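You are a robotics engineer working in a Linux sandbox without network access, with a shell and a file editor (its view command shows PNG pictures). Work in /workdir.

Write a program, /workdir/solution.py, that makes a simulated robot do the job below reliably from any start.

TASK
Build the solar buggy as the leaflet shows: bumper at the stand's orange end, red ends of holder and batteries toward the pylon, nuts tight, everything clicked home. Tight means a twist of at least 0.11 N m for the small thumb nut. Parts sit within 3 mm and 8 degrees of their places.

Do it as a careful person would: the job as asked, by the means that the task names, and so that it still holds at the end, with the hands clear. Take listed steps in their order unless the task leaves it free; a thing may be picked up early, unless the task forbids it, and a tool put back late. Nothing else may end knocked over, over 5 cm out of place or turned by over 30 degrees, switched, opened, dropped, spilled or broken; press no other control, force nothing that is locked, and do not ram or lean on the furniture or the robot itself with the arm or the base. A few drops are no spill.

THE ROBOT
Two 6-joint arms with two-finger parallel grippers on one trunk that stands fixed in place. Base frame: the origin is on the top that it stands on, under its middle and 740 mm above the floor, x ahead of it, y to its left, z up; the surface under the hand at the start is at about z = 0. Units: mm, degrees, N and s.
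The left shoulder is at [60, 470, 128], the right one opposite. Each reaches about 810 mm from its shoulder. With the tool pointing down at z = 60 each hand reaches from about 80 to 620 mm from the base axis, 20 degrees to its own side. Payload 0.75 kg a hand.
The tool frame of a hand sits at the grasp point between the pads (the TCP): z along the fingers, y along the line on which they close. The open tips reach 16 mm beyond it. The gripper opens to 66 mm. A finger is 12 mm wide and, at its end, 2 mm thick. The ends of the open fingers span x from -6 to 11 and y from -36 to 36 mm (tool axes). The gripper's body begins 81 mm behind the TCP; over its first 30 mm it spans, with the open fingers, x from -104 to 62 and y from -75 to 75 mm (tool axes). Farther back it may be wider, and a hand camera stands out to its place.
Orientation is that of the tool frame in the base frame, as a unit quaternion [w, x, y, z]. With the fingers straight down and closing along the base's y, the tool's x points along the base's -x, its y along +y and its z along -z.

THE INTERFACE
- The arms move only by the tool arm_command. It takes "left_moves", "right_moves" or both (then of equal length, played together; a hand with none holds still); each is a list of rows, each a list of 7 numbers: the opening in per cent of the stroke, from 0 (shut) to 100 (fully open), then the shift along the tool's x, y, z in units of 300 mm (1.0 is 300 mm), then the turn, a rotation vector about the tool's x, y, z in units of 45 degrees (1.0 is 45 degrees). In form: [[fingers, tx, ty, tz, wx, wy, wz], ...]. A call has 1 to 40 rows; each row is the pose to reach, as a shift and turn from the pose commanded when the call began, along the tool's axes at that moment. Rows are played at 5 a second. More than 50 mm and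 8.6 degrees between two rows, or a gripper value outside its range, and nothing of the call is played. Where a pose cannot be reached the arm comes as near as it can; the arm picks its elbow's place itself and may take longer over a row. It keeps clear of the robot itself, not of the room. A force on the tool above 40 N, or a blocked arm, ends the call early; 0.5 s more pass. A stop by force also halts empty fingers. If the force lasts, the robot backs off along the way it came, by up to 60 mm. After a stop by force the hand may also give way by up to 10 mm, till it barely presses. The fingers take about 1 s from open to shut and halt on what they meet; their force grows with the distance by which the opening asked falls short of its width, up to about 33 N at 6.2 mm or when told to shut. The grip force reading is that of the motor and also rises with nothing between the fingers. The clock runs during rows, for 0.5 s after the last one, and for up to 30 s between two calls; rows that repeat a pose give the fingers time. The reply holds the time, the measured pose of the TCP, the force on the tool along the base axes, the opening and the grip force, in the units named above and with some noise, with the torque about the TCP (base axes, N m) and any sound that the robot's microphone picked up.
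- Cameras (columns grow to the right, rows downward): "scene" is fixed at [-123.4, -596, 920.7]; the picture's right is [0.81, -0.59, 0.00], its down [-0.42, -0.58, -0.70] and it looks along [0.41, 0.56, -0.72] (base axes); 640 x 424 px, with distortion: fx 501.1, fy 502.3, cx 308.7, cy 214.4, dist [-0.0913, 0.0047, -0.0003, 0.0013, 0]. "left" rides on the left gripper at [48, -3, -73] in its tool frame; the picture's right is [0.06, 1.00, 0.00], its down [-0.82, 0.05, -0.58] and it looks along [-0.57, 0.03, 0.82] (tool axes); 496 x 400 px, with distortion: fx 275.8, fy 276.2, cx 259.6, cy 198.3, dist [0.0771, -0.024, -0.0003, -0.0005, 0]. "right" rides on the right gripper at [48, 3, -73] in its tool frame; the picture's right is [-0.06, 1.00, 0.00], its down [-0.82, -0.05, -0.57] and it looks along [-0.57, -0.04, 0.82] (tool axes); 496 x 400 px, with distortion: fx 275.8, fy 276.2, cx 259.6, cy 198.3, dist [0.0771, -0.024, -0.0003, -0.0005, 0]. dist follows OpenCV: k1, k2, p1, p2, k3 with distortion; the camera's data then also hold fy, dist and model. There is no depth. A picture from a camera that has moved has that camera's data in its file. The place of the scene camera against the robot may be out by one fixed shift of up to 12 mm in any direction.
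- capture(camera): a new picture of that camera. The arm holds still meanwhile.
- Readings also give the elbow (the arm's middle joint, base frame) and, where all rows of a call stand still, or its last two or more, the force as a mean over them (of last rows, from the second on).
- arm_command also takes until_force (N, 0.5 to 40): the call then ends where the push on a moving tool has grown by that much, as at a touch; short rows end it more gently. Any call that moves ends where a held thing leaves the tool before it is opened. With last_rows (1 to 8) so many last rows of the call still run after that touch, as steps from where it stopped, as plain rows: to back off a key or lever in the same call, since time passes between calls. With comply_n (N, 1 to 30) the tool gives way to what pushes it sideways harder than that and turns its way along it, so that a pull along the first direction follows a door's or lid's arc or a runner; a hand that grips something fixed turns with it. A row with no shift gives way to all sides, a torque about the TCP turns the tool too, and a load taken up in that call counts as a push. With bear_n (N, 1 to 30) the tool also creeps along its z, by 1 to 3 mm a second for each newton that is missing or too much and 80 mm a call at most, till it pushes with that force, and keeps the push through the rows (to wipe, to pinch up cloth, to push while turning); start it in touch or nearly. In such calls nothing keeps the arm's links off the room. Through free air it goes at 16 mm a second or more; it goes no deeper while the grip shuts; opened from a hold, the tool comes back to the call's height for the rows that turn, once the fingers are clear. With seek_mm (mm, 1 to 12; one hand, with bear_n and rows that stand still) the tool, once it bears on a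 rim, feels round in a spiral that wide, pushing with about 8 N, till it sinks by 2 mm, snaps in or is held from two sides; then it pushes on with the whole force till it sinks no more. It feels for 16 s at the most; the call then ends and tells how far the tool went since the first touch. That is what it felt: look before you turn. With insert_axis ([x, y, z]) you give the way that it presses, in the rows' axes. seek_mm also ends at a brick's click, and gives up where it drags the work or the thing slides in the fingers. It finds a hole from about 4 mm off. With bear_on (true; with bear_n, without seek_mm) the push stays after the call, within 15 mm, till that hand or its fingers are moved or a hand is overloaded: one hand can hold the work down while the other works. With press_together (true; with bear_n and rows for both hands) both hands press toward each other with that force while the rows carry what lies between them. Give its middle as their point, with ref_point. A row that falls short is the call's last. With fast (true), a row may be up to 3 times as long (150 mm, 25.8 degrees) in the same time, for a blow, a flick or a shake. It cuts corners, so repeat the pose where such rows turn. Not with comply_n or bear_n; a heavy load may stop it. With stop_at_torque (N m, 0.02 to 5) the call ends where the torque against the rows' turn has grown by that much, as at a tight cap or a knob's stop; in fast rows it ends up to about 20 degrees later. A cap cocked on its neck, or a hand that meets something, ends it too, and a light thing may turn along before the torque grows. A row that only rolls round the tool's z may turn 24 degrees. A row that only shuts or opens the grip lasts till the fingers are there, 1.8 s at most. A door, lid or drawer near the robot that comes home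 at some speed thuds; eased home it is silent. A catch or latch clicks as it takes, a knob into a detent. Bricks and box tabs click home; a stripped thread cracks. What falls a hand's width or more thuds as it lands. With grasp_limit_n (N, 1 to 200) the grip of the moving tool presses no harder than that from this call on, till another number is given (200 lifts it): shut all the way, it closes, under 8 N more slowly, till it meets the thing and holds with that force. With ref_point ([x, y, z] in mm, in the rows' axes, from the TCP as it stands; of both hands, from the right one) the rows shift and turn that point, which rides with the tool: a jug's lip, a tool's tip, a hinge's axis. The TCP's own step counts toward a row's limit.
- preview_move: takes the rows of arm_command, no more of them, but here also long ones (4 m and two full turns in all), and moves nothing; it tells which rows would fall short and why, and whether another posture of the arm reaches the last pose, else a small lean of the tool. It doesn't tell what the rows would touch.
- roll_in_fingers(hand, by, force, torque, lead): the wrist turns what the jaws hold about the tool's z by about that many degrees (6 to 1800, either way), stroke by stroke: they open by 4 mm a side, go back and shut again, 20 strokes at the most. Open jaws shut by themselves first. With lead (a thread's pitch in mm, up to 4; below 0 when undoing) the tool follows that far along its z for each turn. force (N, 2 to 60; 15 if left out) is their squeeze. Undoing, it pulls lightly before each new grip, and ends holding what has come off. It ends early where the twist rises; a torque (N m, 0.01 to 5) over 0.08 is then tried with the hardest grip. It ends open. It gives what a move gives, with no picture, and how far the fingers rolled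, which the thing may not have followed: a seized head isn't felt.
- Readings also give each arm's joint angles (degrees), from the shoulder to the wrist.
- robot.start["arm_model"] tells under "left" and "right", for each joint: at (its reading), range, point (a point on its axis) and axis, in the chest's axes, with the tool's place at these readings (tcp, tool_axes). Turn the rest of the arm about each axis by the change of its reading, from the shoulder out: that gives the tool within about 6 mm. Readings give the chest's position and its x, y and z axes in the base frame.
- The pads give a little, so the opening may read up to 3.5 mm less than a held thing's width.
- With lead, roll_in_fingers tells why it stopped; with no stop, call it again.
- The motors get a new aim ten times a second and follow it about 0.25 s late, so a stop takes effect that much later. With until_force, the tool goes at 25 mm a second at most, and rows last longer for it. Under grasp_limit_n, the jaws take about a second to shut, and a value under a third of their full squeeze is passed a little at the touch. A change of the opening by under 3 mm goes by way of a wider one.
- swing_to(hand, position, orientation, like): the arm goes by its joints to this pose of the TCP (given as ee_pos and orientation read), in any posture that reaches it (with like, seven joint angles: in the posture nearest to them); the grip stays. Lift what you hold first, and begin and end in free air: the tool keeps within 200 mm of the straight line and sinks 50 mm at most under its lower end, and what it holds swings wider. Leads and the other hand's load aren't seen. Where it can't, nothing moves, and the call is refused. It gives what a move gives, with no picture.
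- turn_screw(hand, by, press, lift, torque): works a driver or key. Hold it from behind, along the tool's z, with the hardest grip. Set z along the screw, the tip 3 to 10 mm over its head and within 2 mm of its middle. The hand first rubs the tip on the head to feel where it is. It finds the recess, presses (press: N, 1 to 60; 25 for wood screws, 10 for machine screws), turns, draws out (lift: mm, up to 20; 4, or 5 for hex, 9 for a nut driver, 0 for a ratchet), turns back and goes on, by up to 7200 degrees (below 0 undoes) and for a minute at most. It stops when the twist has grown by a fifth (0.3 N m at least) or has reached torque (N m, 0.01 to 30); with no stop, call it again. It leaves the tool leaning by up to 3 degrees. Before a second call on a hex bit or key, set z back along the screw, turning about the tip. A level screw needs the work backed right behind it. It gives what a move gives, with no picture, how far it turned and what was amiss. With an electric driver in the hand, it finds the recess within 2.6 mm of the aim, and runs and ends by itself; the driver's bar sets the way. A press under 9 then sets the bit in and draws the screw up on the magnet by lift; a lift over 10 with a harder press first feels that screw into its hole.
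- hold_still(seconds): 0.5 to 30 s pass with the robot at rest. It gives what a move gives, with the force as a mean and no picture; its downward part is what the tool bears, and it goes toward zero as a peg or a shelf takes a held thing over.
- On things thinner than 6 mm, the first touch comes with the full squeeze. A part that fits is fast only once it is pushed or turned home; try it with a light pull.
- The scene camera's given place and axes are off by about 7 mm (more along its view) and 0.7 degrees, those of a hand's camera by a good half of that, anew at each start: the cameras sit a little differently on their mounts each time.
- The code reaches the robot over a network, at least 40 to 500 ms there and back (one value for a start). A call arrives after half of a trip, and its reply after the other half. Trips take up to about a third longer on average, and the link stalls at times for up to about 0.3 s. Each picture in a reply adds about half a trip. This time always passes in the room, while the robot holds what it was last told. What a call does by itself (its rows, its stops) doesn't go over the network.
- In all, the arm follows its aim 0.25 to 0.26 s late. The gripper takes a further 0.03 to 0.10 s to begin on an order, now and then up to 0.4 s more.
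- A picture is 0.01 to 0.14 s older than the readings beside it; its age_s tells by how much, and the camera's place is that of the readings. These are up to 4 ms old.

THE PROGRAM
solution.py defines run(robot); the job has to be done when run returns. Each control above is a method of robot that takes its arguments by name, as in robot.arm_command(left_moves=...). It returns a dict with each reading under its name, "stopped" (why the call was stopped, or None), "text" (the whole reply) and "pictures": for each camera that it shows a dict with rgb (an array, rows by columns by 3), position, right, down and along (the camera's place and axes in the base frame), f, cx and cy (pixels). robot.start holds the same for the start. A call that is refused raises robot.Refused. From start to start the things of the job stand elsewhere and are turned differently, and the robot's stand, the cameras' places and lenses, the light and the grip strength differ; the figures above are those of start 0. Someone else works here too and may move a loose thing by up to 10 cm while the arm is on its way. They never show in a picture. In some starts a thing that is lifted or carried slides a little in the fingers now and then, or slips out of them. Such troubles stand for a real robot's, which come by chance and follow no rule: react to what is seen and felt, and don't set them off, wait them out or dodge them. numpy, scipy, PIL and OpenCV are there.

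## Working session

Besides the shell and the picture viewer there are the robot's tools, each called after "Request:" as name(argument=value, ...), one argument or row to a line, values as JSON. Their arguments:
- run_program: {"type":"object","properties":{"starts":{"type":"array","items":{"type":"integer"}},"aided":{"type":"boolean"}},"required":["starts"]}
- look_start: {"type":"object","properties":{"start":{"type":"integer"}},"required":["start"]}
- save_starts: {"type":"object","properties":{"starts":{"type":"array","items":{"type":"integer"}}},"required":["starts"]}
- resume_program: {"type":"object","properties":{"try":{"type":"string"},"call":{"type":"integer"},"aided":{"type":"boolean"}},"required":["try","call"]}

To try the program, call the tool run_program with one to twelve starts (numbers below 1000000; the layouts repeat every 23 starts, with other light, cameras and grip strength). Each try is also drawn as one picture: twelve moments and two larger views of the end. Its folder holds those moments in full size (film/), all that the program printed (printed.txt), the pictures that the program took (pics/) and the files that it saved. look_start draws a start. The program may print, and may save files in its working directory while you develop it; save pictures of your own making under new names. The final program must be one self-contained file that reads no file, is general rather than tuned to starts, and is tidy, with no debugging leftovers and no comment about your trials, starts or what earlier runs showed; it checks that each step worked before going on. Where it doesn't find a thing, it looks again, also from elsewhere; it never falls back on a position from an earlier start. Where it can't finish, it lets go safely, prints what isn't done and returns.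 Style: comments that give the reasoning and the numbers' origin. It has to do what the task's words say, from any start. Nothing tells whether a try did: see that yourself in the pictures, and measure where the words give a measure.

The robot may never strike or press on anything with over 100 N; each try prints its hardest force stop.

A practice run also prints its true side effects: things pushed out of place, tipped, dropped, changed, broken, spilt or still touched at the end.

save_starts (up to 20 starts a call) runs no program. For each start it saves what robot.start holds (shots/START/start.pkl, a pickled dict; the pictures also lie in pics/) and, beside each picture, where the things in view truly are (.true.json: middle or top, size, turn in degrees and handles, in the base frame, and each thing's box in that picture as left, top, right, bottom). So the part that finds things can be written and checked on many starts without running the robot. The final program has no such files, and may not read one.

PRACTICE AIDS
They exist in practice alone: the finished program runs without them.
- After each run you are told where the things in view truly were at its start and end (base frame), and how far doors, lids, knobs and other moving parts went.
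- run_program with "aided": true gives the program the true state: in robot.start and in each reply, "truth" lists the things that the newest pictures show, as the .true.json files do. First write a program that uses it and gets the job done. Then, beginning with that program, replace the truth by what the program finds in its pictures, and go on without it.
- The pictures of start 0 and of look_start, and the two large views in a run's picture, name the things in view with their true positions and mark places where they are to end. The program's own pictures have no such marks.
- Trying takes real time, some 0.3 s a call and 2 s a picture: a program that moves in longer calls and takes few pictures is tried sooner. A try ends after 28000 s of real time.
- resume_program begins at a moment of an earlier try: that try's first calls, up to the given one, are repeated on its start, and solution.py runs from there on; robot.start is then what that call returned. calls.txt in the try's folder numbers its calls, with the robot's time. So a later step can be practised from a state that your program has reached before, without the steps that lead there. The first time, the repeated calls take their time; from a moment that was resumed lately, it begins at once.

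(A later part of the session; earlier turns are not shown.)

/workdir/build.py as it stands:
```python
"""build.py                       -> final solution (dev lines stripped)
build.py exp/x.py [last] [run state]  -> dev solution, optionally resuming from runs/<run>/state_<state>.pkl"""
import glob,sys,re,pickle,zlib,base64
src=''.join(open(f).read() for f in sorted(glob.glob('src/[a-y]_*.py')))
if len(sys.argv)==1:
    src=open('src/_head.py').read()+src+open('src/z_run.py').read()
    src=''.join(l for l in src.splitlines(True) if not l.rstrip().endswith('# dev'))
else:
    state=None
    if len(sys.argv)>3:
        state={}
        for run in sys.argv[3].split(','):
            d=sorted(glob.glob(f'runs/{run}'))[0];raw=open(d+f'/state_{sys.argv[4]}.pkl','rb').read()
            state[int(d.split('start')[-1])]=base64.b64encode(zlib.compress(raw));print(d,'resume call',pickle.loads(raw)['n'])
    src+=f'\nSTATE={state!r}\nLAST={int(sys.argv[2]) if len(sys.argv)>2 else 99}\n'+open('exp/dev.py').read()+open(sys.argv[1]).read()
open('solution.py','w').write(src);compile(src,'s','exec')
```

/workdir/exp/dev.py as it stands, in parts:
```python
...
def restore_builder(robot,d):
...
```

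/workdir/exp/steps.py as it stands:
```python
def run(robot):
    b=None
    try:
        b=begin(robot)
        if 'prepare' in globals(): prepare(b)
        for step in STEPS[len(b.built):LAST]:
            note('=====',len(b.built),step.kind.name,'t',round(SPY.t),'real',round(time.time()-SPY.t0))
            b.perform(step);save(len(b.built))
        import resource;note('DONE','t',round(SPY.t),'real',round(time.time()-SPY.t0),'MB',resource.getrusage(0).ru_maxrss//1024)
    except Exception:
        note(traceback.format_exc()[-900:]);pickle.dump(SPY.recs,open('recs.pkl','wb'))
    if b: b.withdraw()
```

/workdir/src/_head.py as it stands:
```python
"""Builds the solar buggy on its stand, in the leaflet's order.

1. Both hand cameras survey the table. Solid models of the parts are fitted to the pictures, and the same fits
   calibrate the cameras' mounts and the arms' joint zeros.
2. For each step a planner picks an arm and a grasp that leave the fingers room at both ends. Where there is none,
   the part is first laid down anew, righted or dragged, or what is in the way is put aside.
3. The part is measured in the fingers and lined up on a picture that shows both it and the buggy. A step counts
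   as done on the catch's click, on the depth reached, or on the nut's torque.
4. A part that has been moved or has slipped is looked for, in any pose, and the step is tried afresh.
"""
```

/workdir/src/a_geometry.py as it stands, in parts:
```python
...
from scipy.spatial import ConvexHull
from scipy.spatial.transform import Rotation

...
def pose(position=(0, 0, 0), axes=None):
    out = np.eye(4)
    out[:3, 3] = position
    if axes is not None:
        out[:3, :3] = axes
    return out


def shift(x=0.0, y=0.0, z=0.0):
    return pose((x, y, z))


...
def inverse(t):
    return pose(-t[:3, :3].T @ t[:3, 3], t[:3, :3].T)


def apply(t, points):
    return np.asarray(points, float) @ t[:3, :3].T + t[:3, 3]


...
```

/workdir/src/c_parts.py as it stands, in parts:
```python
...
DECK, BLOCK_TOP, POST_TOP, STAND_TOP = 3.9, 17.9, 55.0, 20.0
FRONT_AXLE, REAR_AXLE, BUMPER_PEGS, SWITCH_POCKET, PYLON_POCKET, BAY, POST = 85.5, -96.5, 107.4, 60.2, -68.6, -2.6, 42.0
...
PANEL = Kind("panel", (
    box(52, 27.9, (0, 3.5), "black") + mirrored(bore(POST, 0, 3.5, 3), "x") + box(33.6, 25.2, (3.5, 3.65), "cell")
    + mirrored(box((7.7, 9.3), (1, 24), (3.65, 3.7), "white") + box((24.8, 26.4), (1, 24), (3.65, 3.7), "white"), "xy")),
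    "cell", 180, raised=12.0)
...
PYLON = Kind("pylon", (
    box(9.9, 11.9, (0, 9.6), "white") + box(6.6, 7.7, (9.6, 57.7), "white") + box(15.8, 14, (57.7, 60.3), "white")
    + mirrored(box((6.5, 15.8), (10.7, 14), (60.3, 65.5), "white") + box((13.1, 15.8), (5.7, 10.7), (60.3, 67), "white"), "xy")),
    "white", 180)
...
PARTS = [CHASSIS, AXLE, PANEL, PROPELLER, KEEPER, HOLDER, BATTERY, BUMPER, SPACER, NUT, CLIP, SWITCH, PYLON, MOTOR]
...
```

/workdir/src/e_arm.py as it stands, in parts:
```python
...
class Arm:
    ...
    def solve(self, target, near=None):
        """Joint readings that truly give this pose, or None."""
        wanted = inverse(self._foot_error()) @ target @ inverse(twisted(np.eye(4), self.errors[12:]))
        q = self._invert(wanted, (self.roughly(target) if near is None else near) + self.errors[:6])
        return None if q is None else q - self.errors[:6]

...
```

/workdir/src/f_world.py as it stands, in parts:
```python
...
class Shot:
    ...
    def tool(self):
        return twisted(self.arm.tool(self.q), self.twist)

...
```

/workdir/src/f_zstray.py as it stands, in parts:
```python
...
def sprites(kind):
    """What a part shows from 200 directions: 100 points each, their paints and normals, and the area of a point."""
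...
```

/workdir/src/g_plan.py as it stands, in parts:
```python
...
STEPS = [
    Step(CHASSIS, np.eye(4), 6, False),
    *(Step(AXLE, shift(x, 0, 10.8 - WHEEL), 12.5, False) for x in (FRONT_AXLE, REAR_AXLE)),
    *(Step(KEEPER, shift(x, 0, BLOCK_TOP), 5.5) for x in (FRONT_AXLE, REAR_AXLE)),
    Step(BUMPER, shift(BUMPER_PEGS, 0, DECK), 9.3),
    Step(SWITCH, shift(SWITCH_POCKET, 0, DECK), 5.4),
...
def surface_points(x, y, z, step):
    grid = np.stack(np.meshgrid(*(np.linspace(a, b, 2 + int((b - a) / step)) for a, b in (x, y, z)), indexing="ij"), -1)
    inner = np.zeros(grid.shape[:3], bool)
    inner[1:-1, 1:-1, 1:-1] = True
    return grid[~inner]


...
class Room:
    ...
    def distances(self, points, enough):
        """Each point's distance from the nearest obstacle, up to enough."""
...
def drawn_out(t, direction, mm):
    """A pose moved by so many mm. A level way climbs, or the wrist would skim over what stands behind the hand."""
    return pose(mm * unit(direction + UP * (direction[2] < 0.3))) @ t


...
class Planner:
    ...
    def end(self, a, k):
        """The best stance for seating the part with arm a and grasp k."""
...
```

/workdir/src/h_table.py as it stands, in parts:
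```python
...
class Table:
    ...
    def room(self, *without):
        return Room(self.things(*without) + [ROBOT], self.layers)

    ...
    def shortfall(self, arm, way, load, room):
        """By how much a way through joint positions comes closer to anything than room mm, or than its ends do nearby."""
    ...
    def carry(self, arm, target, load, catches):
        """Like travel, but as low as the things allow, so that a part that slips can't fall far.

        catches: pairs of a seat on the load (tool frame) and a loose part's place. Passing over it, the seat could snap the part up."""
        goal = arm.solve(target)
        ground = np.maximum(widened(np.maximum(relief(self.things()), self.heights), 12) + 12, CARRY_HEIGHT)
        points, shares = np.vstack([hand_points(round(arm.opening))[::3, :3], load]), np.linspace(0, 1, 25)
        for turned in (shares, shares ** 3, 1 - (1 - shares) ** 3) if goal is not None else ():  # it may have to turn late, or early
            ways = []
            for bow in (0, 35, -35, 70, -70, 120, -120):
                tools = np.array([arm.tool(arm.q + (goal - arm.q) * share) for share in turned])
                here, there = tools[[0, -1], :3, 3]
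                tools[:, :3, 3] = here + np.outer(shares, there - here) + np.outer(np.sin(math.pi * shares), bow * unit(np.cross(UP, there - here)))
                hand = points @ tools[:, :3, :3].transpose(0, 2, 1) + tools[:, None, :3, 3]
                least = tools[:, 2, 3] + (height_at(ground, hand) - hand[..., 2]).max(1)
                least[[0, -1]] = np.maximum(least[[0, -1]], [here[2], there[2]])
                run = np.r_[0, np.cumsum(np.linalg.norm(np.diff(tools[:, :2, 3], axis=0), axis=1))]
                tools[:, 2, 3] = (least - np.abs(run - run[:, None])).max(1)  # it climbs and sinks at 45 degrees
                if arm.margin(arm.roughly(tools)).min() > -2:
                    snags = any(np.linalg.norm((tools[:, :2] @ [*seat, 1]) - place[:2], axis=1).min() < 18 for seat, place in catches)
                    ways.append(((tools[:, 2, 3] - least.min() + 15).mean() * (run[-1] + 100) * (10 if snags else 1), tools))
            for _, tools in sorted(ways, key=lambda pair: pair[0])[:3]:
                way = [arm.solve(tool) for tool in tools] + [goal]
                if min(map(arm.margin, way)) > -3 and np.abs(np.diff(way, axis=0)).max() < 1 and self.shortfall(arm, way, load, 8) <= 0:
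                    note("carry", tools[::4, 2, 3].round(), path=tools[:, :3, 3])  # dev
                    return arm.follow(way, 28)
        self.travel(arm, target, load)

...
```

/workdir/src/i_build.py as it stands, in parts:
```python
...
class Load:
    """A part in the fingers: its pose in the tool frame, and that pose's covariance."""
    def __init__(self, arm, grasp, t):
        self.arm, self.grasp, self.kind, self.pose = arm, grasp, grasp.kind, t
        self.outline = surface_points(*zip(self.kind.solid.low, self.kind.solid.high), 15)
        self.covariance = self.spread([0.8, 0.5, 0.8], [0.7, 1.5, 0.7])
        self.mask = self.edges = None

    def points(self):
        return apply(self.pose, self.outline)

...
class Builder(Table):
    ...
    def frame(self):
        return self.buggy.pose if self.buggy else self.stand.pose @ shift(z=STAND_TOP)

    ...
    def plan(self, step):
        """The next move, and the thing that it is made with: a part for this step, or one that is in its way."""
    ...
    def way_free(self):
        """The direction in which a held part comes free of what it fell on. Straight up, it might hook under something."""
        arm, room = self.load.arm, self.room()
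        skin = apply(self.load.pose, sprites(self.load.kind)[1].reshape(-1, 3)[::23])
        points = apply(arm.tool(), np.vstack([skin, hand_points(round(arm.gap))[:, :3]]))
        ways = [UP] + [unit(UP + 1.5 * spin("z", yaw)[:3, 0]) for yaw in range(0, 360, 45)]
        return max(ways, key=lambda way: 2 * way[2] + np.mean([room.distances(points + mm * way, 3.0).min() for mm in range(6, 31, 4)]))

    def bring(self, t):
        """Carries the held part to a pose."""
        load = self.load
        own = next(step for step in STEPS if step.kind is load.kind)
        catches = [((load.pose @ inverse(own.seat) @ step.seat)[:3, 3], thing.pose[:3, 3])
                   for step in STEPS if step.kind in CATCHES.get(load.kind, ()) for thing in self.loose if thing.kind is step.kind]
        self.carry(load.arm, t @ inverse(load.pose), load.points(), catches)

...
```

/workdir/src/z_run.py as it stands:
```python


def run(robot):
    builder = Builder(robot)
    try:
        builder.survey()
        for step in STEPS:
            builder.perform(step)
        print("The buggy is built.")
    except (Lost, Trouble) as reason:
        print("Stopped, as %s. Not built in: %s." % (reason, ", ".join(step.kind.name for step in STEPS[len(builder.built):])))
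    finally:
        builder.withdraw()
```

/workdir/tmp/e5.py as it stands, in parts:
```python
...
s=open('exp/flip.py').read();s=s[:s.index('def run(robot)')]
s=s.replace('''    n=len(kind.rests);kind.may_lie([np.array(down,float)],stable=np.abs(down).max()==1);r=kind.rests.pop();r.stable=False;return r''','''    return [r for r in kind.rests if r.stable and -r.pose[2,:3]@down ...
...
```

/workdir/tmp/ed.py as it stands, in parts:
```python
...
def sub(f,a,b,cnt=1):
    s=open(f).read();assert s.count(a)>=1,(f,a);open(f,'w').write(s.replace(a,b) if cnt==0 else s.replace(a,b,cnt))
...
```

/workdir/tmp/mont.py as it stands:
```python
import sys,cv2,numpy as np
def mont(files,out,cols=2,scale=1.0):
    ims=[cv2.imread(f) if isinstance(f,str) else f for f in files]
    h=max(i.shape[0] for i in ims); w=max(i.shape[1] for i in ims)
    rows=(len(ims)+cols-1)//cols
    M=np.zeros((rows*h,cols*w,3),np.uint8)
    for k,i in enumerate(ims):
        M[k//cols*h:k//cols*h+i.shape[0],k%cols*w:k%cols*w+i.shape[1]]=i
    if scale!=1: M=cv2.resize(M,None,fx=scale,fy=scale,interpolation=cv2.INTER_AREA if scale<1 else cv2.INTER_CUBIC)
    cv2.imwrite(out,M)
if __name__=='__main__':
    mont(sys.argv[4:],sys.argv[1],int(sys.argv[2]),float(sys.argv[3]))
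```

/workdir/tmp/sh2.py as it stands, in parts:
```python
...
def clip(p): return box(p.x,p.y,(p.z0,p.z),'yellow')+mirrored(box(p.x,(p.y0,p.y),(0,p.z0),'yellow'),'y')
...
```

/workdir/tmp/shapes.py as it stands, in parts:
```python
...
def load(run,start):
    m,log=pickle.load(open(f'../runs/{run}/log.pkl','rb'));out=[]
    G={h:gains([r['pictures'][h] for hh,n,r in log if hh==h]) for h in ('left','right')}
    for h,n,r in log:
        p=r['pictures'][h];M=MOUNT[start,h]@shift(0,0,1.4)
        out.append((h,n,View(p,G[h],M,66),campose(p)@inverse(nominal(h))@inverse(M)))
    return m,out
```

```bash
cd /workdir; cat src/f_zstray.py; sed -n 1,143p src/b_solids.py
```

```text
# --------------------------------------------------------------- stray parts
# A part that has fallen may lie any way up, and on anything. Its colours give the
# place and a rough pose; its edges, in several pictures together, give the exact one.

@functools.lru_cache(None)
def sprites(kind):
    """What a part shows from 200 directions: 100 points each, their paints and normals, and the area of a point."""
    solid, k = kind.solid, np.arange(200) + 0.5
    z, azimuth = 1 - k / 100, k * math.pi * (3 - 5 ** 0.5)
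    sights, seen = np.c_[np.sqrt(1 - z * z) * np.cos(azimuth), np.sqrt(1 - z * z) * np.sin(azimuth), z], []
    shares = np.stack(np.meshgrid(*[(np.arange(22) + 0.5) / 22] * 2), -1).reshape(-1, 2)
    for sight in sights:
        across, eye = tipping(UP, sight)[:3, :2], solid.middle + 3000 * sight
        flat = (solid.corners - solid.middle) @ across
        rays = unit(solid.middle + (flat.min(0) + shares * np.ptp(flat, axis=0)) @ across.T - eye)
        depth, paint, normal = solid.cast(eye, rays)
        hits = np.flatnonzero(np.isfinite(depth))
        some = hits[np.linspace(0, len(hits) - 1, 100).round().astype(int)]
        seen.append((eye + rays[some] * depth[some, None], paint[some], normal[some],
                     np.ptp(flat, axis=0).prod() * len(hits) / len(rays) / 100))
    return sights, *(np.array(v) for v in zip(*seen))


class Evidence:
    """Where a picture shows a part's colours (1), where it doesn't (-1), and where known things leave that open (0)."""

    def __init__(self, shot, kind, known):
        self.shot, self.kind, self.known = shot, kind, known
        self.maps = [np.float32(np.where(shot.view.matches(name), 1, -1) * (shot.view.free > 0) * ~shot.covered(known, 2, name))
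                     for name in kind.colours]

    def depth(self):
        """How far the known things are, at every third pixel."""
        v, u = np.mgrid[1:self.maps[0].shape[0] + 2:3, 1:self.maps[0].shape[1] + 2:3]
        return cast(self.shot.scene(self.known), self.shot.view.rays(np.stack([u, v], -1)))[0].reshape(u.shape)

    def vote(self, points):
        """A point that doesn't show the colours may be hidden, so that counts half."""
        pixels, in_view = self.shot.project(points)
        value = View.read(np.max(self.maps, 0), pixels)
        return in_view * np.maximum(value, value / 2)

    def agreement(self, poses):
        """For each pose of the part: the area of it that shows in the right colour, less the area that doesn't."""
        sights, points, paints, normals, areas = sprites(self.kind)
        eye, axes = self.shot.camera()[:3, 3], poses[:, :3, :3]
        side = (np.einsum("pij,pi->pj", axes, eye - poses[:, :3, 3] - axes @ self.kind.solid.middle) @ sights.T).argmax(1)
        points = points[side] @ axes.transpose(0, 2, 1) + poses[:, None, :3, 3]
        pixels, upward = self.shot.project(points)[0], np.einsum("pmj,pj->pm", normals[side], axes[:, 2])
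        value = sum(View.read(image, pixels) * shows(name, paints[side], upward) for name, image in zip(self.kind.colours, self.maps))
        u, v = (np.clip(pixels[..., k] / 3, 0, self.depth.shape[1 - k] - 1).astype(int) for k in (0, 1))
        value *= np.linalg.norm(points - eye, axis=2) < self.depth[v, u] + 4
        return np.where(points[..., 2] < -1.5, -1, value).sum(1) * areas[side]


def likely_places(evidence, kind, ground, clutter_heights, near):
    """Points where several pictures show the part's colours: above the clutter, and on or near the ground's heights."""
    step = 5.0 if near is not None else 8.0
    ranges = [(v - 160, v + 160) for v in near[:2]] if near is not None else [(30, 740), (-620, 620)]
    points = np.stack(np.meshgrid(*(np.arange(*r, step) for r in ranges + [(3, 125)]), indexing="ij"), -1)
    possible = ((points[..., 2] > height_at(widened(clutter_heights, 6), points))
                & (points[..., 2] < height_at(widened(ground, 15), points) + min(2 * kind.solid.radius, 60)))
    count = np.zeros(possible.shape)
    count[possible] = np.maximum(sum(e.vote(points[possible]) for e in evidence) - 1, 0)
    count = gaussian_filter(count, max(0.3 * kind.solid.radius / step, 0.8), mode="constant")
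    least = count.max() / 8
    while count.max() > least:
        place = points[np.unravel_index(count.argmax(), count.shape)]
        count[np.linalg.norm(points - place, axis=3) < 1.5 * kind.solid.radius] = 0
        yield place


def rough_poses(evidence, kind, place):
    """The poses near a place that agree best with the colours, by climbing from many orientations."""
    random, solid = np.random.default_rng(0), kind.solid

    def posed(axes, middles):
        poses = np.tile(np.eye(4), (len(axes), 1, 1))
        poses[:, :3, :3], poses[:, :3, 3] = axes, middles - axes @ solid.middle
        return poses, sum(e.agreement(poses) for e in evidence)
    lying = [(spin("z", yaw) @ rest.pose)[:3, :3] for rest in kind.rests if rest.stable for yaw in range(0, 360, 10)]
    axes = np.concatenate([Rotation.from_quat(random.normal(size=(1200, 4))).as_matrix(), lying * 3])
    poses, scores = posed(axes, place + random.normal(size=(len(axes), 3)) * 0.12 * solid.radius)
    for size, count in zip(np.geomspace(1, 0.15, 10), (80, 80, 60, 60, 40, 40, 40, 30, 30, 30)):
        poses = poses[np.argsort(-scores)[:count]]
        steps = random.normal(size=(10, count, 6)) * size * np.repeat([1.5 + 0.08 * solid.radius, 10 * DEG], 3)
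        steps[0] = 0
        axes = Rotation.from_rotvec(steps[..., 3:].reshape(-1, 3)).as_matrix() @ np.tile(poses[:, :3, :3], (10, 1, 1))
        poses, scores = posed(axes, (poses[:, :3, 3] + poses[:, :3, :3] @ solid.middle + steps[..., :3]).reshape(-1, 3))
        best = scores.reshape(10, count).argmax(0) * count + np.arange(count)
        poses, scores = poses[best], scores[best]
    distinct = []
    for t in poses[np.argsort(-scores)]:
        if all(np.linalg.norm(twist_between(t, kind.nearest_twin(other, t))[3:]) > 25 * DEG for other in distinct):
            distinct.append(t)
    return distinct[:5]


def nearest_rest(thing):
    """The part laid into the stable rest that it is within 25 degrees and 6 mm of, or None."""
    kind = thing.kind
    for rest in kind.rests:
        for roll in [kind.rolled(a) for a in range(0, 360, 10)] if kind.axis else [np.eye(4)]:
            t = thing.pose @ roll
            middle = apply(rest.pose, kind.solid.middle)
            if rest.stable and angle_between(t[:3, :3] @ rest.pose[2, :3], UP) < 25 and abs(thing.centre()[2] - middle[2]) < 6:
                axes = tipping(t[:3, :3] @ rest.pose[2, :3], UP)[:3, :3] @ t[:3, :3]
                return Thing(kind, pose(np.r_[thing.centre()[:2], middle[2]] - axes @ kind.solid.middle, axes), rest)
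    return None


def refine(shots, thing, others):
    """Fits a thing to several pictures together, each with its own small error. Gives its likeness in them."""
    for mm, degrees in ((3, 8), (1.5, 4)):
        prior = np.linalg.inv(thing.spread(mm, degrees))
        normal, pull = prior.copy(), np.zeros(6)
        for shot in shots:
            found = shot.sight(thing, others, mm, degrees)
            if found.quality > 0.4:
                trust = np.linalg.inv(np.eye(6) + found.information @ spread(0.7, 0.3))
                normal += trust @ found.information
                pull += trust @ (found.information + prior) @ twist_between(thing.pose, shot.camera() @ found.pose)
        thing.pose = laid_down(thing, twisted(thing.pose, np.linalg.solve(normal, pull))).pose
    likenesses = sorted(shot.sight(thing, others, 0.8, 0.7).likeness for shot in shots)
    # Shadows or fingers may spoil a view or two.
    return np.mean(likenesses[-3:]) * (1 - 0.15 / len(likenesses))


def locate(shots, kind, known, clutter_heights, near=None):
    """The likeliest (likeness, thing) for a part that lies in any way, near a point or anywhere."""
    evidence, best = {shot: Evidence(shot, kind, known) for shot in shots}, (0.0, None)
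    for _, thing in find(shots, kind, known)[:1]:
        views = clear_views(shots, thing, known, 5)
        best = (refine(views, thing, known) + 0.07, thing) if len(views) > 1 else best
    ground = np.maximum(relief([thing for thing in known if thing.kind.name not in ("leaflet", "robot")]), clutter_heights)
    for place in itertools.islice(likely_places(evidence.values(), kind, ground, clutter_heights, near), 6):
        views = clear_views(shots, Thing(kind, pose(place - kind.solid.middle)), known, 5)
        for t in rough_poses([evidence[shot] for shot in views], kind, place) if len(views) > 1 else ():
            free = Thing(kind, kind.right_way_up(t), None)
            options = [(refine(views, free, known), free)]
            lying = nearest_rest(free)
            if lying:  # far more often than not, it lies plainly on the table, and upright
                options.append((refine(views, lying, known) + (0.05 if lying.rest.tilt else 0.07), lying))
            note("candidate", place, [(round(l, 2), round(angle_between(th.pose[:3, 2], UP)), *th.centre().round()) for l, th in options])  # dev
            best = max(best, *options, key=lambda pair: pair[0])
            if options[0][0] < best[0] - 0.3 or best[0] < 0.15:
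                break
        if best[0] > 0.6 and np.linalg.norm(best[1].centre() - place) < 1.5 * kind.solid.radius:
            break
    return best


# -------------------------------------------------------------------- solids
# Every thing is a union of boxes and cylinders. A piece is (round?, pose of
# its middle, half sizes, paint); a cylinder's axis is its own z.

# Paints as (red, green, blue), white balanced, with the table at 170.
PAINTS = {
    "table": (170, 170, 170), "teal": (52, 125, 125), "orange": (205, 115, 55),
    "blue": (70, 110, 190), "yellow": (205, 170, 45), "pink": (195, 115, 145),
    "purple": (105, 60, 145), "green": (60, 145, 80), "red": (190, 60, 60),
    "black": (62, 62, 66), "hole": (25, 25, 25), "white": (195, 195, 195),
    "steel": (150, 150, 152), "slate": (105, 115, 130), "wood": (200, 175, 130),
    "cell": (75, 90, 120), "grey": (125, 125, 130), "brass": (150, 125, 75), "print": (180, 180, 180),
}
PAINT_INDEX = {name: k for k, name in enumerate(PAINTS)}
# Brightness and two colour differences: linear, so that blur leaves edges in place.
TO_FEATURES = np.array([[1 / 3, 1 / 3, 1 / 3], [0.7, -0.7, 0], [0.4, 0.4, -0.8]], np.float32)
PAINT_FEATURES = np.array(list(PAINTS.values()), np.float32) @ TO_FEATURES.T


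def box(x, y, z, paint, frame=np.eye(4)):
    """Each of x, y, z is a range, or a number for a range symmetric about 0."""
    ends = np.array([(-v, v) if np.isscalar(v) else sorted(v) for v in (x, y, z)], float)
    return [(False, frame @ pose(ends.mean(1)), (ends[:, 1] - ends[:, 0]) / 2, paint)]


def rod(axis, through, span, radius, paint):
    """A cylinder along x, y or z; through gives its place on the other two axes."""
    low, high = (-span, span) if np.isscalar(span) else sorted(span)
    middle = np.insert(np.array(through, float), "xyz".index(axis), (low + high) / 2)
    lay = {"x": spin("y", 90), "y": spin("x", -90), "z": np.eye(4)}[axis]
    return [(True, pose(middle) @ lay, np.array([radius, radius, (high - low) / 2]), paint)]


def bore(x, y, top, radius):
    """A hole right through a part shows as a dark disc on the two faces that it opens in."""
    return [piece for z in (0, top) for piece in rod("z", (x, y), (z - 0.02, z + 0.02), radius, "hole")]


def moved(pieces, t):
    return [(is_round, t @ frame, half, paint) for is_round, frame, half, paint in pieces]


def mirrored(pieces, axes):
    """The pieces together with their mirror images across the named axes."""
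    for axis in axes:
        flip = np.diag([-1.0 if name == axis else 1.0 for name in "xyzw"])
        pieces = pieces + [(r, flip @ frame @ np.diag([-1.0, 1, 1, 1]), half, paint)
                           for r, frame, half, paint in pieces]
    return pieces


class Solid:
    def __init__(self, pieces):
        self.round = np.array([p[0] for p in pieces])
        self.frames = np.array([p[1] for p in pieces])
        self.halves = np.array([p[2] for p in pieces])
        self.paints = np.array([PAINT_INDEX[p[3]] for p in pieces])
        signs = np.array(list(itertools.product((-1, 1), repeat=3)))
        self.corners = np.concatenate([apply(f, signs * h) for f, h in zip(self.frames, self.halves)])
        self.low, self.high = self.corners.min(0), self.corners.max(0)
        self.middle = (self.low + self.high) / 2
        self.radius = np.linalg.norm(self.high - self.low) / 2
        self._fixed_edges = {}

    @staticmethod
    def _line(a, b, step):
        count = max(1, round(np.linalg.norm(b - a) / (3 * step)))
        along = (np.arange(3 * count) + 0.5) / (3 * count)
        return a + along[:, None] * (b - a), np.tile(unit(b - a), (3 * count, 1))

    def edges(self, eye, step):
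        """Points about a step apart on all edges, in runs of three, and their tangents."""
        if step not in self._fixed_edges:
            found = []
            for is_round, frame, half in zip(self.round, self.frames, self.halves):
                if is_round:
                    count = 3 * max(6, round(2 * math.pi * half[0] / (3 * step)))
                    a = np.arange(count) * 2 * math.pi / count
                    tangent = np.c_[-np.sin(a), np.cos(a), 0 * a] @ frame[:3, :3].T
                    for z in (-half[2], half[2])[bool(half[2] < 0.1):]:
                        rim = np.c_[half[0] * np.cos(a), half[0] * np.sin(a), 0 * a + z]
                        found.append((apply(frame, rim), tangent))
                    continue
                for k, u, v in itertools.product(range(3), (-1, 1), (-1, 1)):
                    thin = half[(k + 1) % 3] < 0.1 and u < 0 or half[(k + 2) % 3] < 0.1 and v < 0
                    if half[k] > 0.7 * step and not thin:
                        ends = [np.roll([s, u, v], k) * half for s in (-1, 1)]
                        found.append(self._line(*apply(frame, ends), step))
            self._fixed_edges[step] = [tuple(np.concatenate(v) for v in zip(*found))] if found else []
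        found = list(self._fixed_edges[step])
        for frame, half in zip(self.frames[self.round], self.halves[self.round]):
            x, y, _ = apply(inverse(frame), eye)
            if half[2] > 0.7 * step and math.hypot(x, y) > half[0]:
                for side in (-1, 1):
                    a = math.atan2(y, x) + side * math.acos(half[0] / math.hypot(x, y))
                    ends = [(half[0] * math.cos(a), half[0] * math.sin(a), s * half[2]) for s in (-1, 1)]
                    found.append(self._line(*apply(frame, ends), step))
        return [np.concatenate(v) for v in zip(*found)]

    def cast(self, eye, rays):
        """First hit of unit rays from the eye: distance (inf for none), paint and normal."""
        depth = np.full(len(rays), np.inf)
        paint, normal = np.zeros(len(rays), int), np.zeros((len(rays), 3))
        to_middle = self.frames[:, :3, 3] - eye
        reach = (to_middle ** 2).sum(1) - (self.halves ** 2).sum(1)
        along = rays @ to_middle.T
        ray, piece = np.nonzero(along * np.abs(along) >= reach - 1e6 * (reach < 0))
        if not len(ray):
            return depth, paint, normal
        axes, half, is_round = self.frames[piece, :3, :3], self.halves[piece], self.round[piece]
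        o = -np.einsum("mij,mi->mj", self.frames[:, :3, :3], to_middle)[piece]
        d = np.einsum("nij,ni->nj", axes, rays[ray])
        d[np.abs(d) < 1e-9] = 1e-9
        near, far = (-o - half * np.sign(d)) / d, (-o + half * np.sign(d)) / d
        a, b = (d[:, :2] ** 2).sum(1), (o[:, :2] * d[:, :2]).sum(1)
        square = b * b - a * ((o[:, :2] ** 2).sum(1) - half[:, 0] ** 2)
        root = np.sqrt(np.maximum(square, 0))
        near[is_round, :2] = ((-b - root) / a)[is_round, None]
        far[is_round, :2] = ((-b + root) / a)[is_round, None]
        enter = near.max(1)
        hits = np.flatnonzero((enter < far.min(1)) & (enter > 0))
        hits = hits[np.argsort(-enter[hits])]
        first = np.full(len(rays), -1)
        first[ray[hits]] = hits
        seen = first >= 0
        k = first[seen]
        face = near[k].argmax(1)
        local = -np.eye(3)[face] * np.sign(d[k])
        wall = is_round[k] & (face < 2)
        local[wall] = unit((o[k] + d[k] * enter[k, None])[wall] * [1, 1, 0])
        depth[seen], paint[seen] = enter[k], self.paints[piece[k]]
        normal[seen] = np.einsum("nij,nj->ni", axes[k], local)
        return depth, paint, normal

    def distance(self, points):
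        """How far each point lies outside (negative: inside)."""
        local = np.einsum("mij,nmi->nmj", self.frames[:, :3, :3], points[:, None] - self.frames[:, :3, 3])
        over = np.abs(local) - self.halves
        over[:, self.round, 0] = np.hypot(*local[:, self.round, :2].transpose(2, 0, 1)) - self.halves[self.round, 0]
        over[:, self.round, 1] = -1e3
        return (np.linalg.norm(np.maximum(over, 0), axis=2) + np.minimum(over.max(2), 0)).min(1)
```

```bash
cd /workdir/tmp; export OMP_NUM_THREADS=1 OPENBLAS_NUM_THREADS=1; cat ed.py; head -30 ../src/a_geometry.py; cat > e6.py <<'EOF'
from ed import *
sub(I,"""        self.outline = surface_points(*zip(self.kind.solid.low, self.kind.solid.high), 15)
""","")
sub(I,"return apply(self.pose, self.outline)","return apply(self.pose, skin(self.kind))")
sub(I,"""        skin = apply(self.load.pose, sprites(self.load.kind)[1].reshape(-1, 3)[::23])
        points = apply(arm.tool(), np.vstack([skin, hand_points(round(arm.gap))[:, :3]]))
""","""        points = apply(arm.tool(), np.vstack([self.load.points(), hand_points(round(arm.gap))[:, :3]]))
""")
sub(G,'''@functools.lru_cache(None)
def hand_points(opening):''','''@functools.lru_cache(None)
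def skin(kind):
    """A few hundred points all round a part's surface: the nearest ones to a grid on the box round it."""
    points, solid = sprites(kind)[1].reshape(-1, 3), kind.solid
    around = surface_points(*zip(solid.low, solid.high), np.clip(solid.radius / 6, 5, 13))
    return points[np.unique(KDTree(points).query(around)[1])]


@functools.lru_cache(None)
def hand_points(opening):''')
sub(A,"from scipy.spatial.transform import Rotation","from scipy.spatial import KDTree\nfrom scipy.spatial.transform import Rotation")
EOF
python3 e6.py; python3 - <<'EOF'
from core import *
for k in PARTS:
    t=time.time();s=skin(k);print(k.name,len(s),round(time.time()-t,2),s.min(0)-k.solid.low,s.max(0)-k.solid.high)
EOF
```

```text
import os;os.chdir('/workdir')
def sub(f,a,b,cnt=1):
    s=open(f).read();assert s.count(a)>=1,(f,a);open(f,'w').write(s.replace(a,b) if cnt==0 else s.replace(a,b,cnt))
def between(f,a,b,new):
    s=open(f).read();i=s.index(a);j=s.index(b,i) if b else len(s);open(f,'w').write(s[:i]+new+s[j:])
A,B,C,D,E,F,G,H,I=['src/'+n+'.py' for n in 'a_geometry b_solids c_parts d_vision e_arm f_world g_plan h_table i_build'.split()]
import collections
import contextlib
import functools
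import itertools
import math

import cv2
import numpy as np
from scipy.ndimage import gaussian_filter
from scipy.spatial import ConvexHull
from scipy.spatial.transform import Rotation

# ------------------------------------------------------------------ geometry
# A pose is a 4 x 4 matrix in mm. A twist is (shift in mm, rotation vector in
# radians), both along the axes of the pose that it changes.

DEG = math.pi / 180
UP = np.array([0, 0, 1.0])


def unit(v):
    v = np.asarray(v, float)
    return v / np.maximum(np.linalg.norm(v, axis=-1, keepdims=True), 1e-12)


def turn(rotvec):
    return cv2.Rodrigues(np.asarray(rotvec, float))[0]


def rotvec(matrix):
chassis 287 0.17 [ 0.  0. -0.] [0. 0. 0.]
axle 229 0.11 [ 0.32 -0.    0.34] [-0.33  0.   -0.31]
panel 168 0.12 [ 0. -0.  0.] [ 0.    0.   -0.05]
propeller 228 0.16 [0.84 0.56 0.  ] [-1.02 -0.44  0.  ]
keeper 176 0.09 [-0.  0.  0.] [ 0.  0. -0.]
holder 213 0.12 [-0.    0.    0.02] [0. 0. 0.]
battery 152 0.12 [0.   0.23 0.26] [-0.   -0.29 -0.29]
bumper 164 0.08 [0.   0.   0.02] [ 0.    0.   -0.02]
spacer 116 0.1 [0.29 0.27 0.02] [-0.31 -0.32 -0.02]
nut 112 0.1 [0.18 0.16 0.02] [-0.16 -0.19  0.  ]
clip 87 0.1 [-0.  0.  0.] [0. 0. 0.]
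switch 96 0.1 [-0. -0.  0.] [0. 0. 0.]
pylon 237 0.11 [0. 0. 0.] [0. 0. 0.]
motor 148 0.16 [ 0.  0. -0.] [ 0.   -0.   -0.04]
```

```bash
cd /workdir/tmp; export OMP_NUM_THREADS=1 OPENBLAS_NUM_THREADS=1; time python3 p7.py
```

```text
030_start10 ['pylon:travel250', 'propeller:high150']
030_start11 ['chassis:travel172', 'pylon:travel250']
030_start14 ['pylon:travel250', 'clip:travel250']
030_start25 ['chassis:travel182', 'keeper:there is no clear way ', 'nut:travel166', 'pylon:travel250', 'propeller:high151']
030_start28 ['pylon:travel250']
030_start35 ['battery:travel199', 'pylon:travel242']
030_start4 ['chassis:travel172', 'battery:travel99', 'pylon:travel250']
030_start42 ['pylon:travel250']
029_start1 ['keeper:travel118', 'pylon:travel187']
029_start7 ['pylon:travel254']
029_start13 ['pylon:travel174']
029_start17 ['chassis:travel166', 'bumper:travel248', 'pylon:travel156', 'clip:travel272']
real	5m31.917s
user	10m21.252s
sys	0m0.357s
```

```bash
cd /workdir/tmp; export OMP_NUM_THREADS=1 OPENBLAS_NUM_THREADS=1; cat > p8.py <<'EOF'
from core import *
import core
def detail(b,arm,way,load,room):
    hand, things = hand_points(round(arm.opening))[::3], b.room()
    points, extra = np.vstack([hand[:, :3], load]), np.r_[hand[:, 3], np.zeros(len(load))]
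    tools = [arm.tool(q) for a, c in zip([arm.q] + way, way) for q in np.linspace(a, c, 2 + int(np.abs(c - a) @ [450, 450, 400, 200, 250, 100] / 20))[1:]]
    for t in [arm.tool()]+tools:
        there=apply(t,points);d=np.minimum(things.distances(there, extra + room), there[:, 2]) - extra
        k=d.argmin()
        if d[k]<room-.1: print('   ',t[:3,3],round(d[k],1),'hand' if k<len(hand) else 'load',there[k],apply(inverse(b.frame()),there[k]))
for d in sorted(glob.glob('/workdir/runs/030_*'))[:2]:
    i=15;step=STEPS[i]
    b=restore_builder(None,pickle.load(open(d+f'/state_{i}.pkl','rb')))
    th,m=b.plan(step)
    if m.goal!='seat': continue
    arm=m.start.arm;b.loose.remove(th);arm.opening=0;arm.q=arm.solve(shift(z=25)@m.start.part@m.start.grasp.pose);b.busy=arm
    b.load=Load(arm,m.start.grasp,inverse(m.start.grasp.pose));rec=[]
    arm.follow=lambda way,*a,**k:print('follow',max(arm.tool(q)[2,3] for q in way))
    arm.glide=lambda q,**k:print('glide',arm.tool(q)[2,3])
    o=(b.frame()@step.seat)[:3,2]
    osf=b.shortfall
    def sf(arm,way,load,room):
        r=osf(arm,way,load,room)
        if not rec: rec.append(1);print(' sf',len(way),room,round(r,2),[round(arm.tool(q)[2,3]) for q in way[-4:]]);detail(b,arm,way,load,room)
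        return r
    b.shortfall=sf
    print(d,m.start.grasp.pose[:3,3]);b.bring(drawn_out(m.end.part,o,step.lead_in+25))
print(PYLON.solid.low,PYLON.solid.high,PYLON_POCKET,BAY,PANEL.solid.low,DECK)
EOF
python3 p8.py; grep -n "^PYLON" -A8 ../src/c_parts.py
```

```text
/workdir/runs/030_start10 [ 3.38  0.   63.23]
 sf 26 8 3.06 [139, 152, 152, 120]
    [317.51 101.91 141.99] 7.8 load [303.94  88.92  79.1 ] [-46.63  17.49  59.1 ]
    [313.09 103.72 145.24] 6.8 load [299.8   90.67  82.31] [-48.43  13.37  62.31]
    [286.35 114.72 143.95] 6.3 load [283.89 101.42  80.72] [-59.38  -2.39  60.72]
    [286.41 114.9  140.01] 4.8 load [283.95 101.59  76.78] [-59.55  -2.34  56.78]
    [286.43 114.95 136.04] 4.9 load [283.96 101.65  72.81] [-59.61  -2.32  52.81]
    [286.41 114.9  132.05] 4.8 load [283.95 101.59  68.82] [-59.56  -2.34  48.82]
    [286.35 114.73 128.03] 4.7 load [283.87 101.42  71.27] [-59.39  -2.41  51.27]
    [286.26 114.44 123.99] 4.4 load [283.78 101.13  67.23] [-59.1   -2.51  47.23]
    [286.12 114.05 119.93] 4.1 load [283.57 100.73  66.23] [-58.7   -2.72  46.23]
glide 179.21240157857568
glide 250.27648304464896
glide 119.9312724616111
/workdir/runs/030_start11 [ 3.6  0.  62. ]
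 sf 26 8 3.29 [126, 134, 151, 119]
    [339.57  53.31 142.55] 5.7 load [342.07  47.01  80.79] [-58.47   2.65  60.79]
    [339.62  53.23 134.58] 3.8 load [342.12  46.94  72.82] [-58.39   2.7   52.82]
    [339.57  53.31 126.63] 3.8 load [336.97  47.01  74.04] [-58.47  -2.45  54.04]
    [339.42  53.54 118.7 ] 4.1 load [336.82  47.24  66.11] [-58.7   -2.61  46.11]
glide 249.9998594958722
glide 118.70000000379764
[-15.8 -14.    0. ] [15.8 14.  67. ] -68.6 -2.6 [-52.   -27.9   -0.02] 3.9
136:PYLON = Kind("pylon", (
137-    box(9.9, 11.9, (0, 9.6), "white") + box(6.6, 7.7, (9.6, 57.7), "white") + box(15.8, 14, (57.7, 60.3), "white")
138-    + mirrored(box((6.5, 15.8), (10.7, 14), (60.3, 65.5), "white") + box((13.1, 15.8), (5.7, 10.7), (60.3, 67), "white"), "xy")),
139-    "white", 180)
140-
141-
142-def motor_body(span, paint):
143-    return box(span, 6.6, (0, 15), paint) + mirrored(rod("x", (2.4, 7.5), span, 7.5, paint), "y")
144-
--
181:PYLON.may_lie(ON_END + ON_SIDE, [])
182-CLIP.may_lie(ON_END + ON_SIDE + UPSIDE_DOWN)
183-PROPELLER.may_lie(UPSIDE_DOWN, [HUB_BELOW, HUB_BELOW + 90], within=2)
184-
185-# Large and plain ones first: what they cover can't be mistaken for a later one.
186-PARTS = [CHASSIS, AXLE, PANEL, PROPELLER, KEEPER, HOLDER, BATTERY, BUMPER, SPACER, NUT, CLIP, SWITCH, PYLON, MOTOR]
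187-LEAFLET_LEAN = 63.0
188-
189-
```

```bash
cd /workdir/tmp; export OMP_NUM_THREADS=1 OPENBLAS_NUM_THREADS=1; cat > e6.py <<'EOF'
from ed import *
sub(H,"""                if min(map(arm.margin, way)) > -3 and np.abs(np.diff(way, axis=0)).max() < 1 and self.shortfall(arm, way, load, 8) <= 0:
""","""                # The last leg goes straight down, and the pylon's foot passes the panel by under 4 mm there.
                if (min(map(arm.margin, way)) > -3 and np.abs(np.diff(way, axis=0)).max() < 1
                        and self.shortfall(arm, way[:-1], load, 6) <= 0 and self.shortfall(arm, way, load, 3) <= 0):
""")
EOF
python3 e6.py; time python3 p7.py
```

```text
030_start10 ['pylon:high152', 'propeller:high150']
030_start11 ['pylon:high151']
030_start14 ['pylon:high152']
030_start25 ['chassis:travel182', 'keeper:there is no clear way ', 'pylon:high151']
030_start28 ['pylon:travel250']
030_start35 ['pylon:high151']
030_start4 ['battery:travel99', 'pylon:high151']
030_start42 ['pylon:high151']
029_start1 ['keeper:travel118']
029_start7 ['pylon:high152']
029_start13 ['pylon:high151']
029_start17 ['bumper:travel248', 'clip:travel272']
real	3m53.161s
user	7m23.064s
sys	0m0.210s
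```

```bash
cd /workdir; python3 build.py exp/steps.py 99; cp -r src tmp/src_w11; ls runs | tail -3; cat exp/dev.py
```

```text
031_start7
032_start28
033_start14

import os,pickle,time,zlib,base64,traceback
np.set_printoptions(precision=2,suppress=True,linewidth=250)
class Spy:
    def __init__(s,robot,n=0):
        s.robot,s.n,s.start,s.Refused,s.t,s.recs=robot,n,robot.start,robot.Refused,0,[];s.truth=[];s.log=open('log.txt','w');s.raw=open('raw.txt','w');s.t0=time.time()
    def __getattr__(s,name):
        def call(**k):
            r=getattr(s.robot,name)(**k);s.n+=1;s.truth=r.get('truth') or s.truth;s.t=r.get('time_s',s.t)
            if name!='capture':
                o={a:b for a,b in k.items() if not a.endswith('_moves')}
                s.raw.write(f"#{s.n} {name} {o} {[(a,len(b),np.round(b[-1],3).tolist()) for a,b in k.items() if a.endswith('_moves')]}\n{r.get('text')}\n");s.raw.flush()
                odd={a:b for a,b in r.items() if not a.startswith(('left','right','chest','time_s','text','pictures','truth')) and b}
                if r.get('stopped') or r.get('heard'): note('   !',r.get('heard') or '',(r.get('stopped') or '')[:150])
            return r
        return call
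SPY=None
def fmt(v):
    return f'{v:.2f}' if isinstance(v,(float,np.floating)) else str(np.round(v,2)+0) if isinstance(v,np.ndarray) else str(v)
def note(*a,**k):
    if SPY is None: return
    SPY.log.write(f'{SPY.n} '+' '.join(map(fmt,a))+'\n');SPY.log.flush()
    if k:
        if 'shot' in k: s=k.pop('shot');k.update(arm=s.arm.name,q=s.q,gap=s.gap)
        SPY.recs.append(dict(k,n=SPY.n,what=a[0],built=len(B.built),kind=STEPS[min(len(B.built),len(STEPS)-1)].kind.name))
ALLK={k.name:k for k in PARTS+[STAND]}
def dump(b):
    th=lambda t:(t.kind.name,t.pose,None if not t.rest else -1 if t.rest is t.kind.laid_out else t.kind.rests.index(t.rest))
    return dict(n=SPY.n,arms=[{k:v for k,v in a.__dict__.items() if k!='robot'} for a in b.arms],stand=th(b.stand),loose=[th(t) for t in b.loose],frame=b.frame(),
        leaflets=[(2*l.solid.high[1],l.pose) for l in b.leaflets],heights=b.heights.astype(np.uint8),built=[(STEPS.index(s),t) for s,t in b.built],busy=b.arms.index(b.busy) if b.busy else None)
def restore_builder(robot,d):
    b=Builder.__new__(Builder);b.robot=robot;b.arms=[]
    for v in d['arms']:
        a=Arm.__new__(Arm);a.__dict__.update(v);a.robot=robot;a.sounds='';b.arms.append(a)
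    th=lambda n,p,r:Thing(ALLK[n],p,None if r is None else ALLK[n].laid_out if r<0 or (r==0 and n=='panel' and p[2,3]>6) else ALLK[n].rests[r])
    b.stand=th(*d['stand']);b.loose=[th(*x) for x in d['loose']];b.leaflets=[Thing(leaflet(w),p) for w,p in d['leaflets']]
    b.heights=d['heights'].astype(np.float32);b.layers=Room.layered(b.heights);b.built=[];b.buggy=None;b.busy=None if d['busy'] is None else b.arms[d['busy']]
    b.load=b.last_seen=None
    for i in d['built']: b.add(*((STEPS[i],STEPS[i].seat) if isinstance(i,int) else (STEPS[i[0]],i[1])))
    if b.buggy: b.buggy.pose=d['frame']
    return b
def save(name):
    pickle.dump(dump(B),open(f'state_{name}.pkl','wb'));pickle.dump(SPY.recs,open('recs.pkl','wb'))
def begin(robot):
    global SPY,B
    if STATE:
        d=pickle.loads(zlib.decompress(base64.b64decode(STATE[int(os.getcwd().split('start')[-1].split('_')[0])] if len(STATE)>1 else list(STATE.values())[0])));SPY=Spy(robot,d['n']);B=restore_builder(SPY,d)
    else:
        SPY=Spy(robot);B=Builder(SPY);B.survey();save(0)
        note('chart',[(t.kind.name,*t.pose[:2,3].round().astype(int).tolist()) for t in B.loose])
    return B
```

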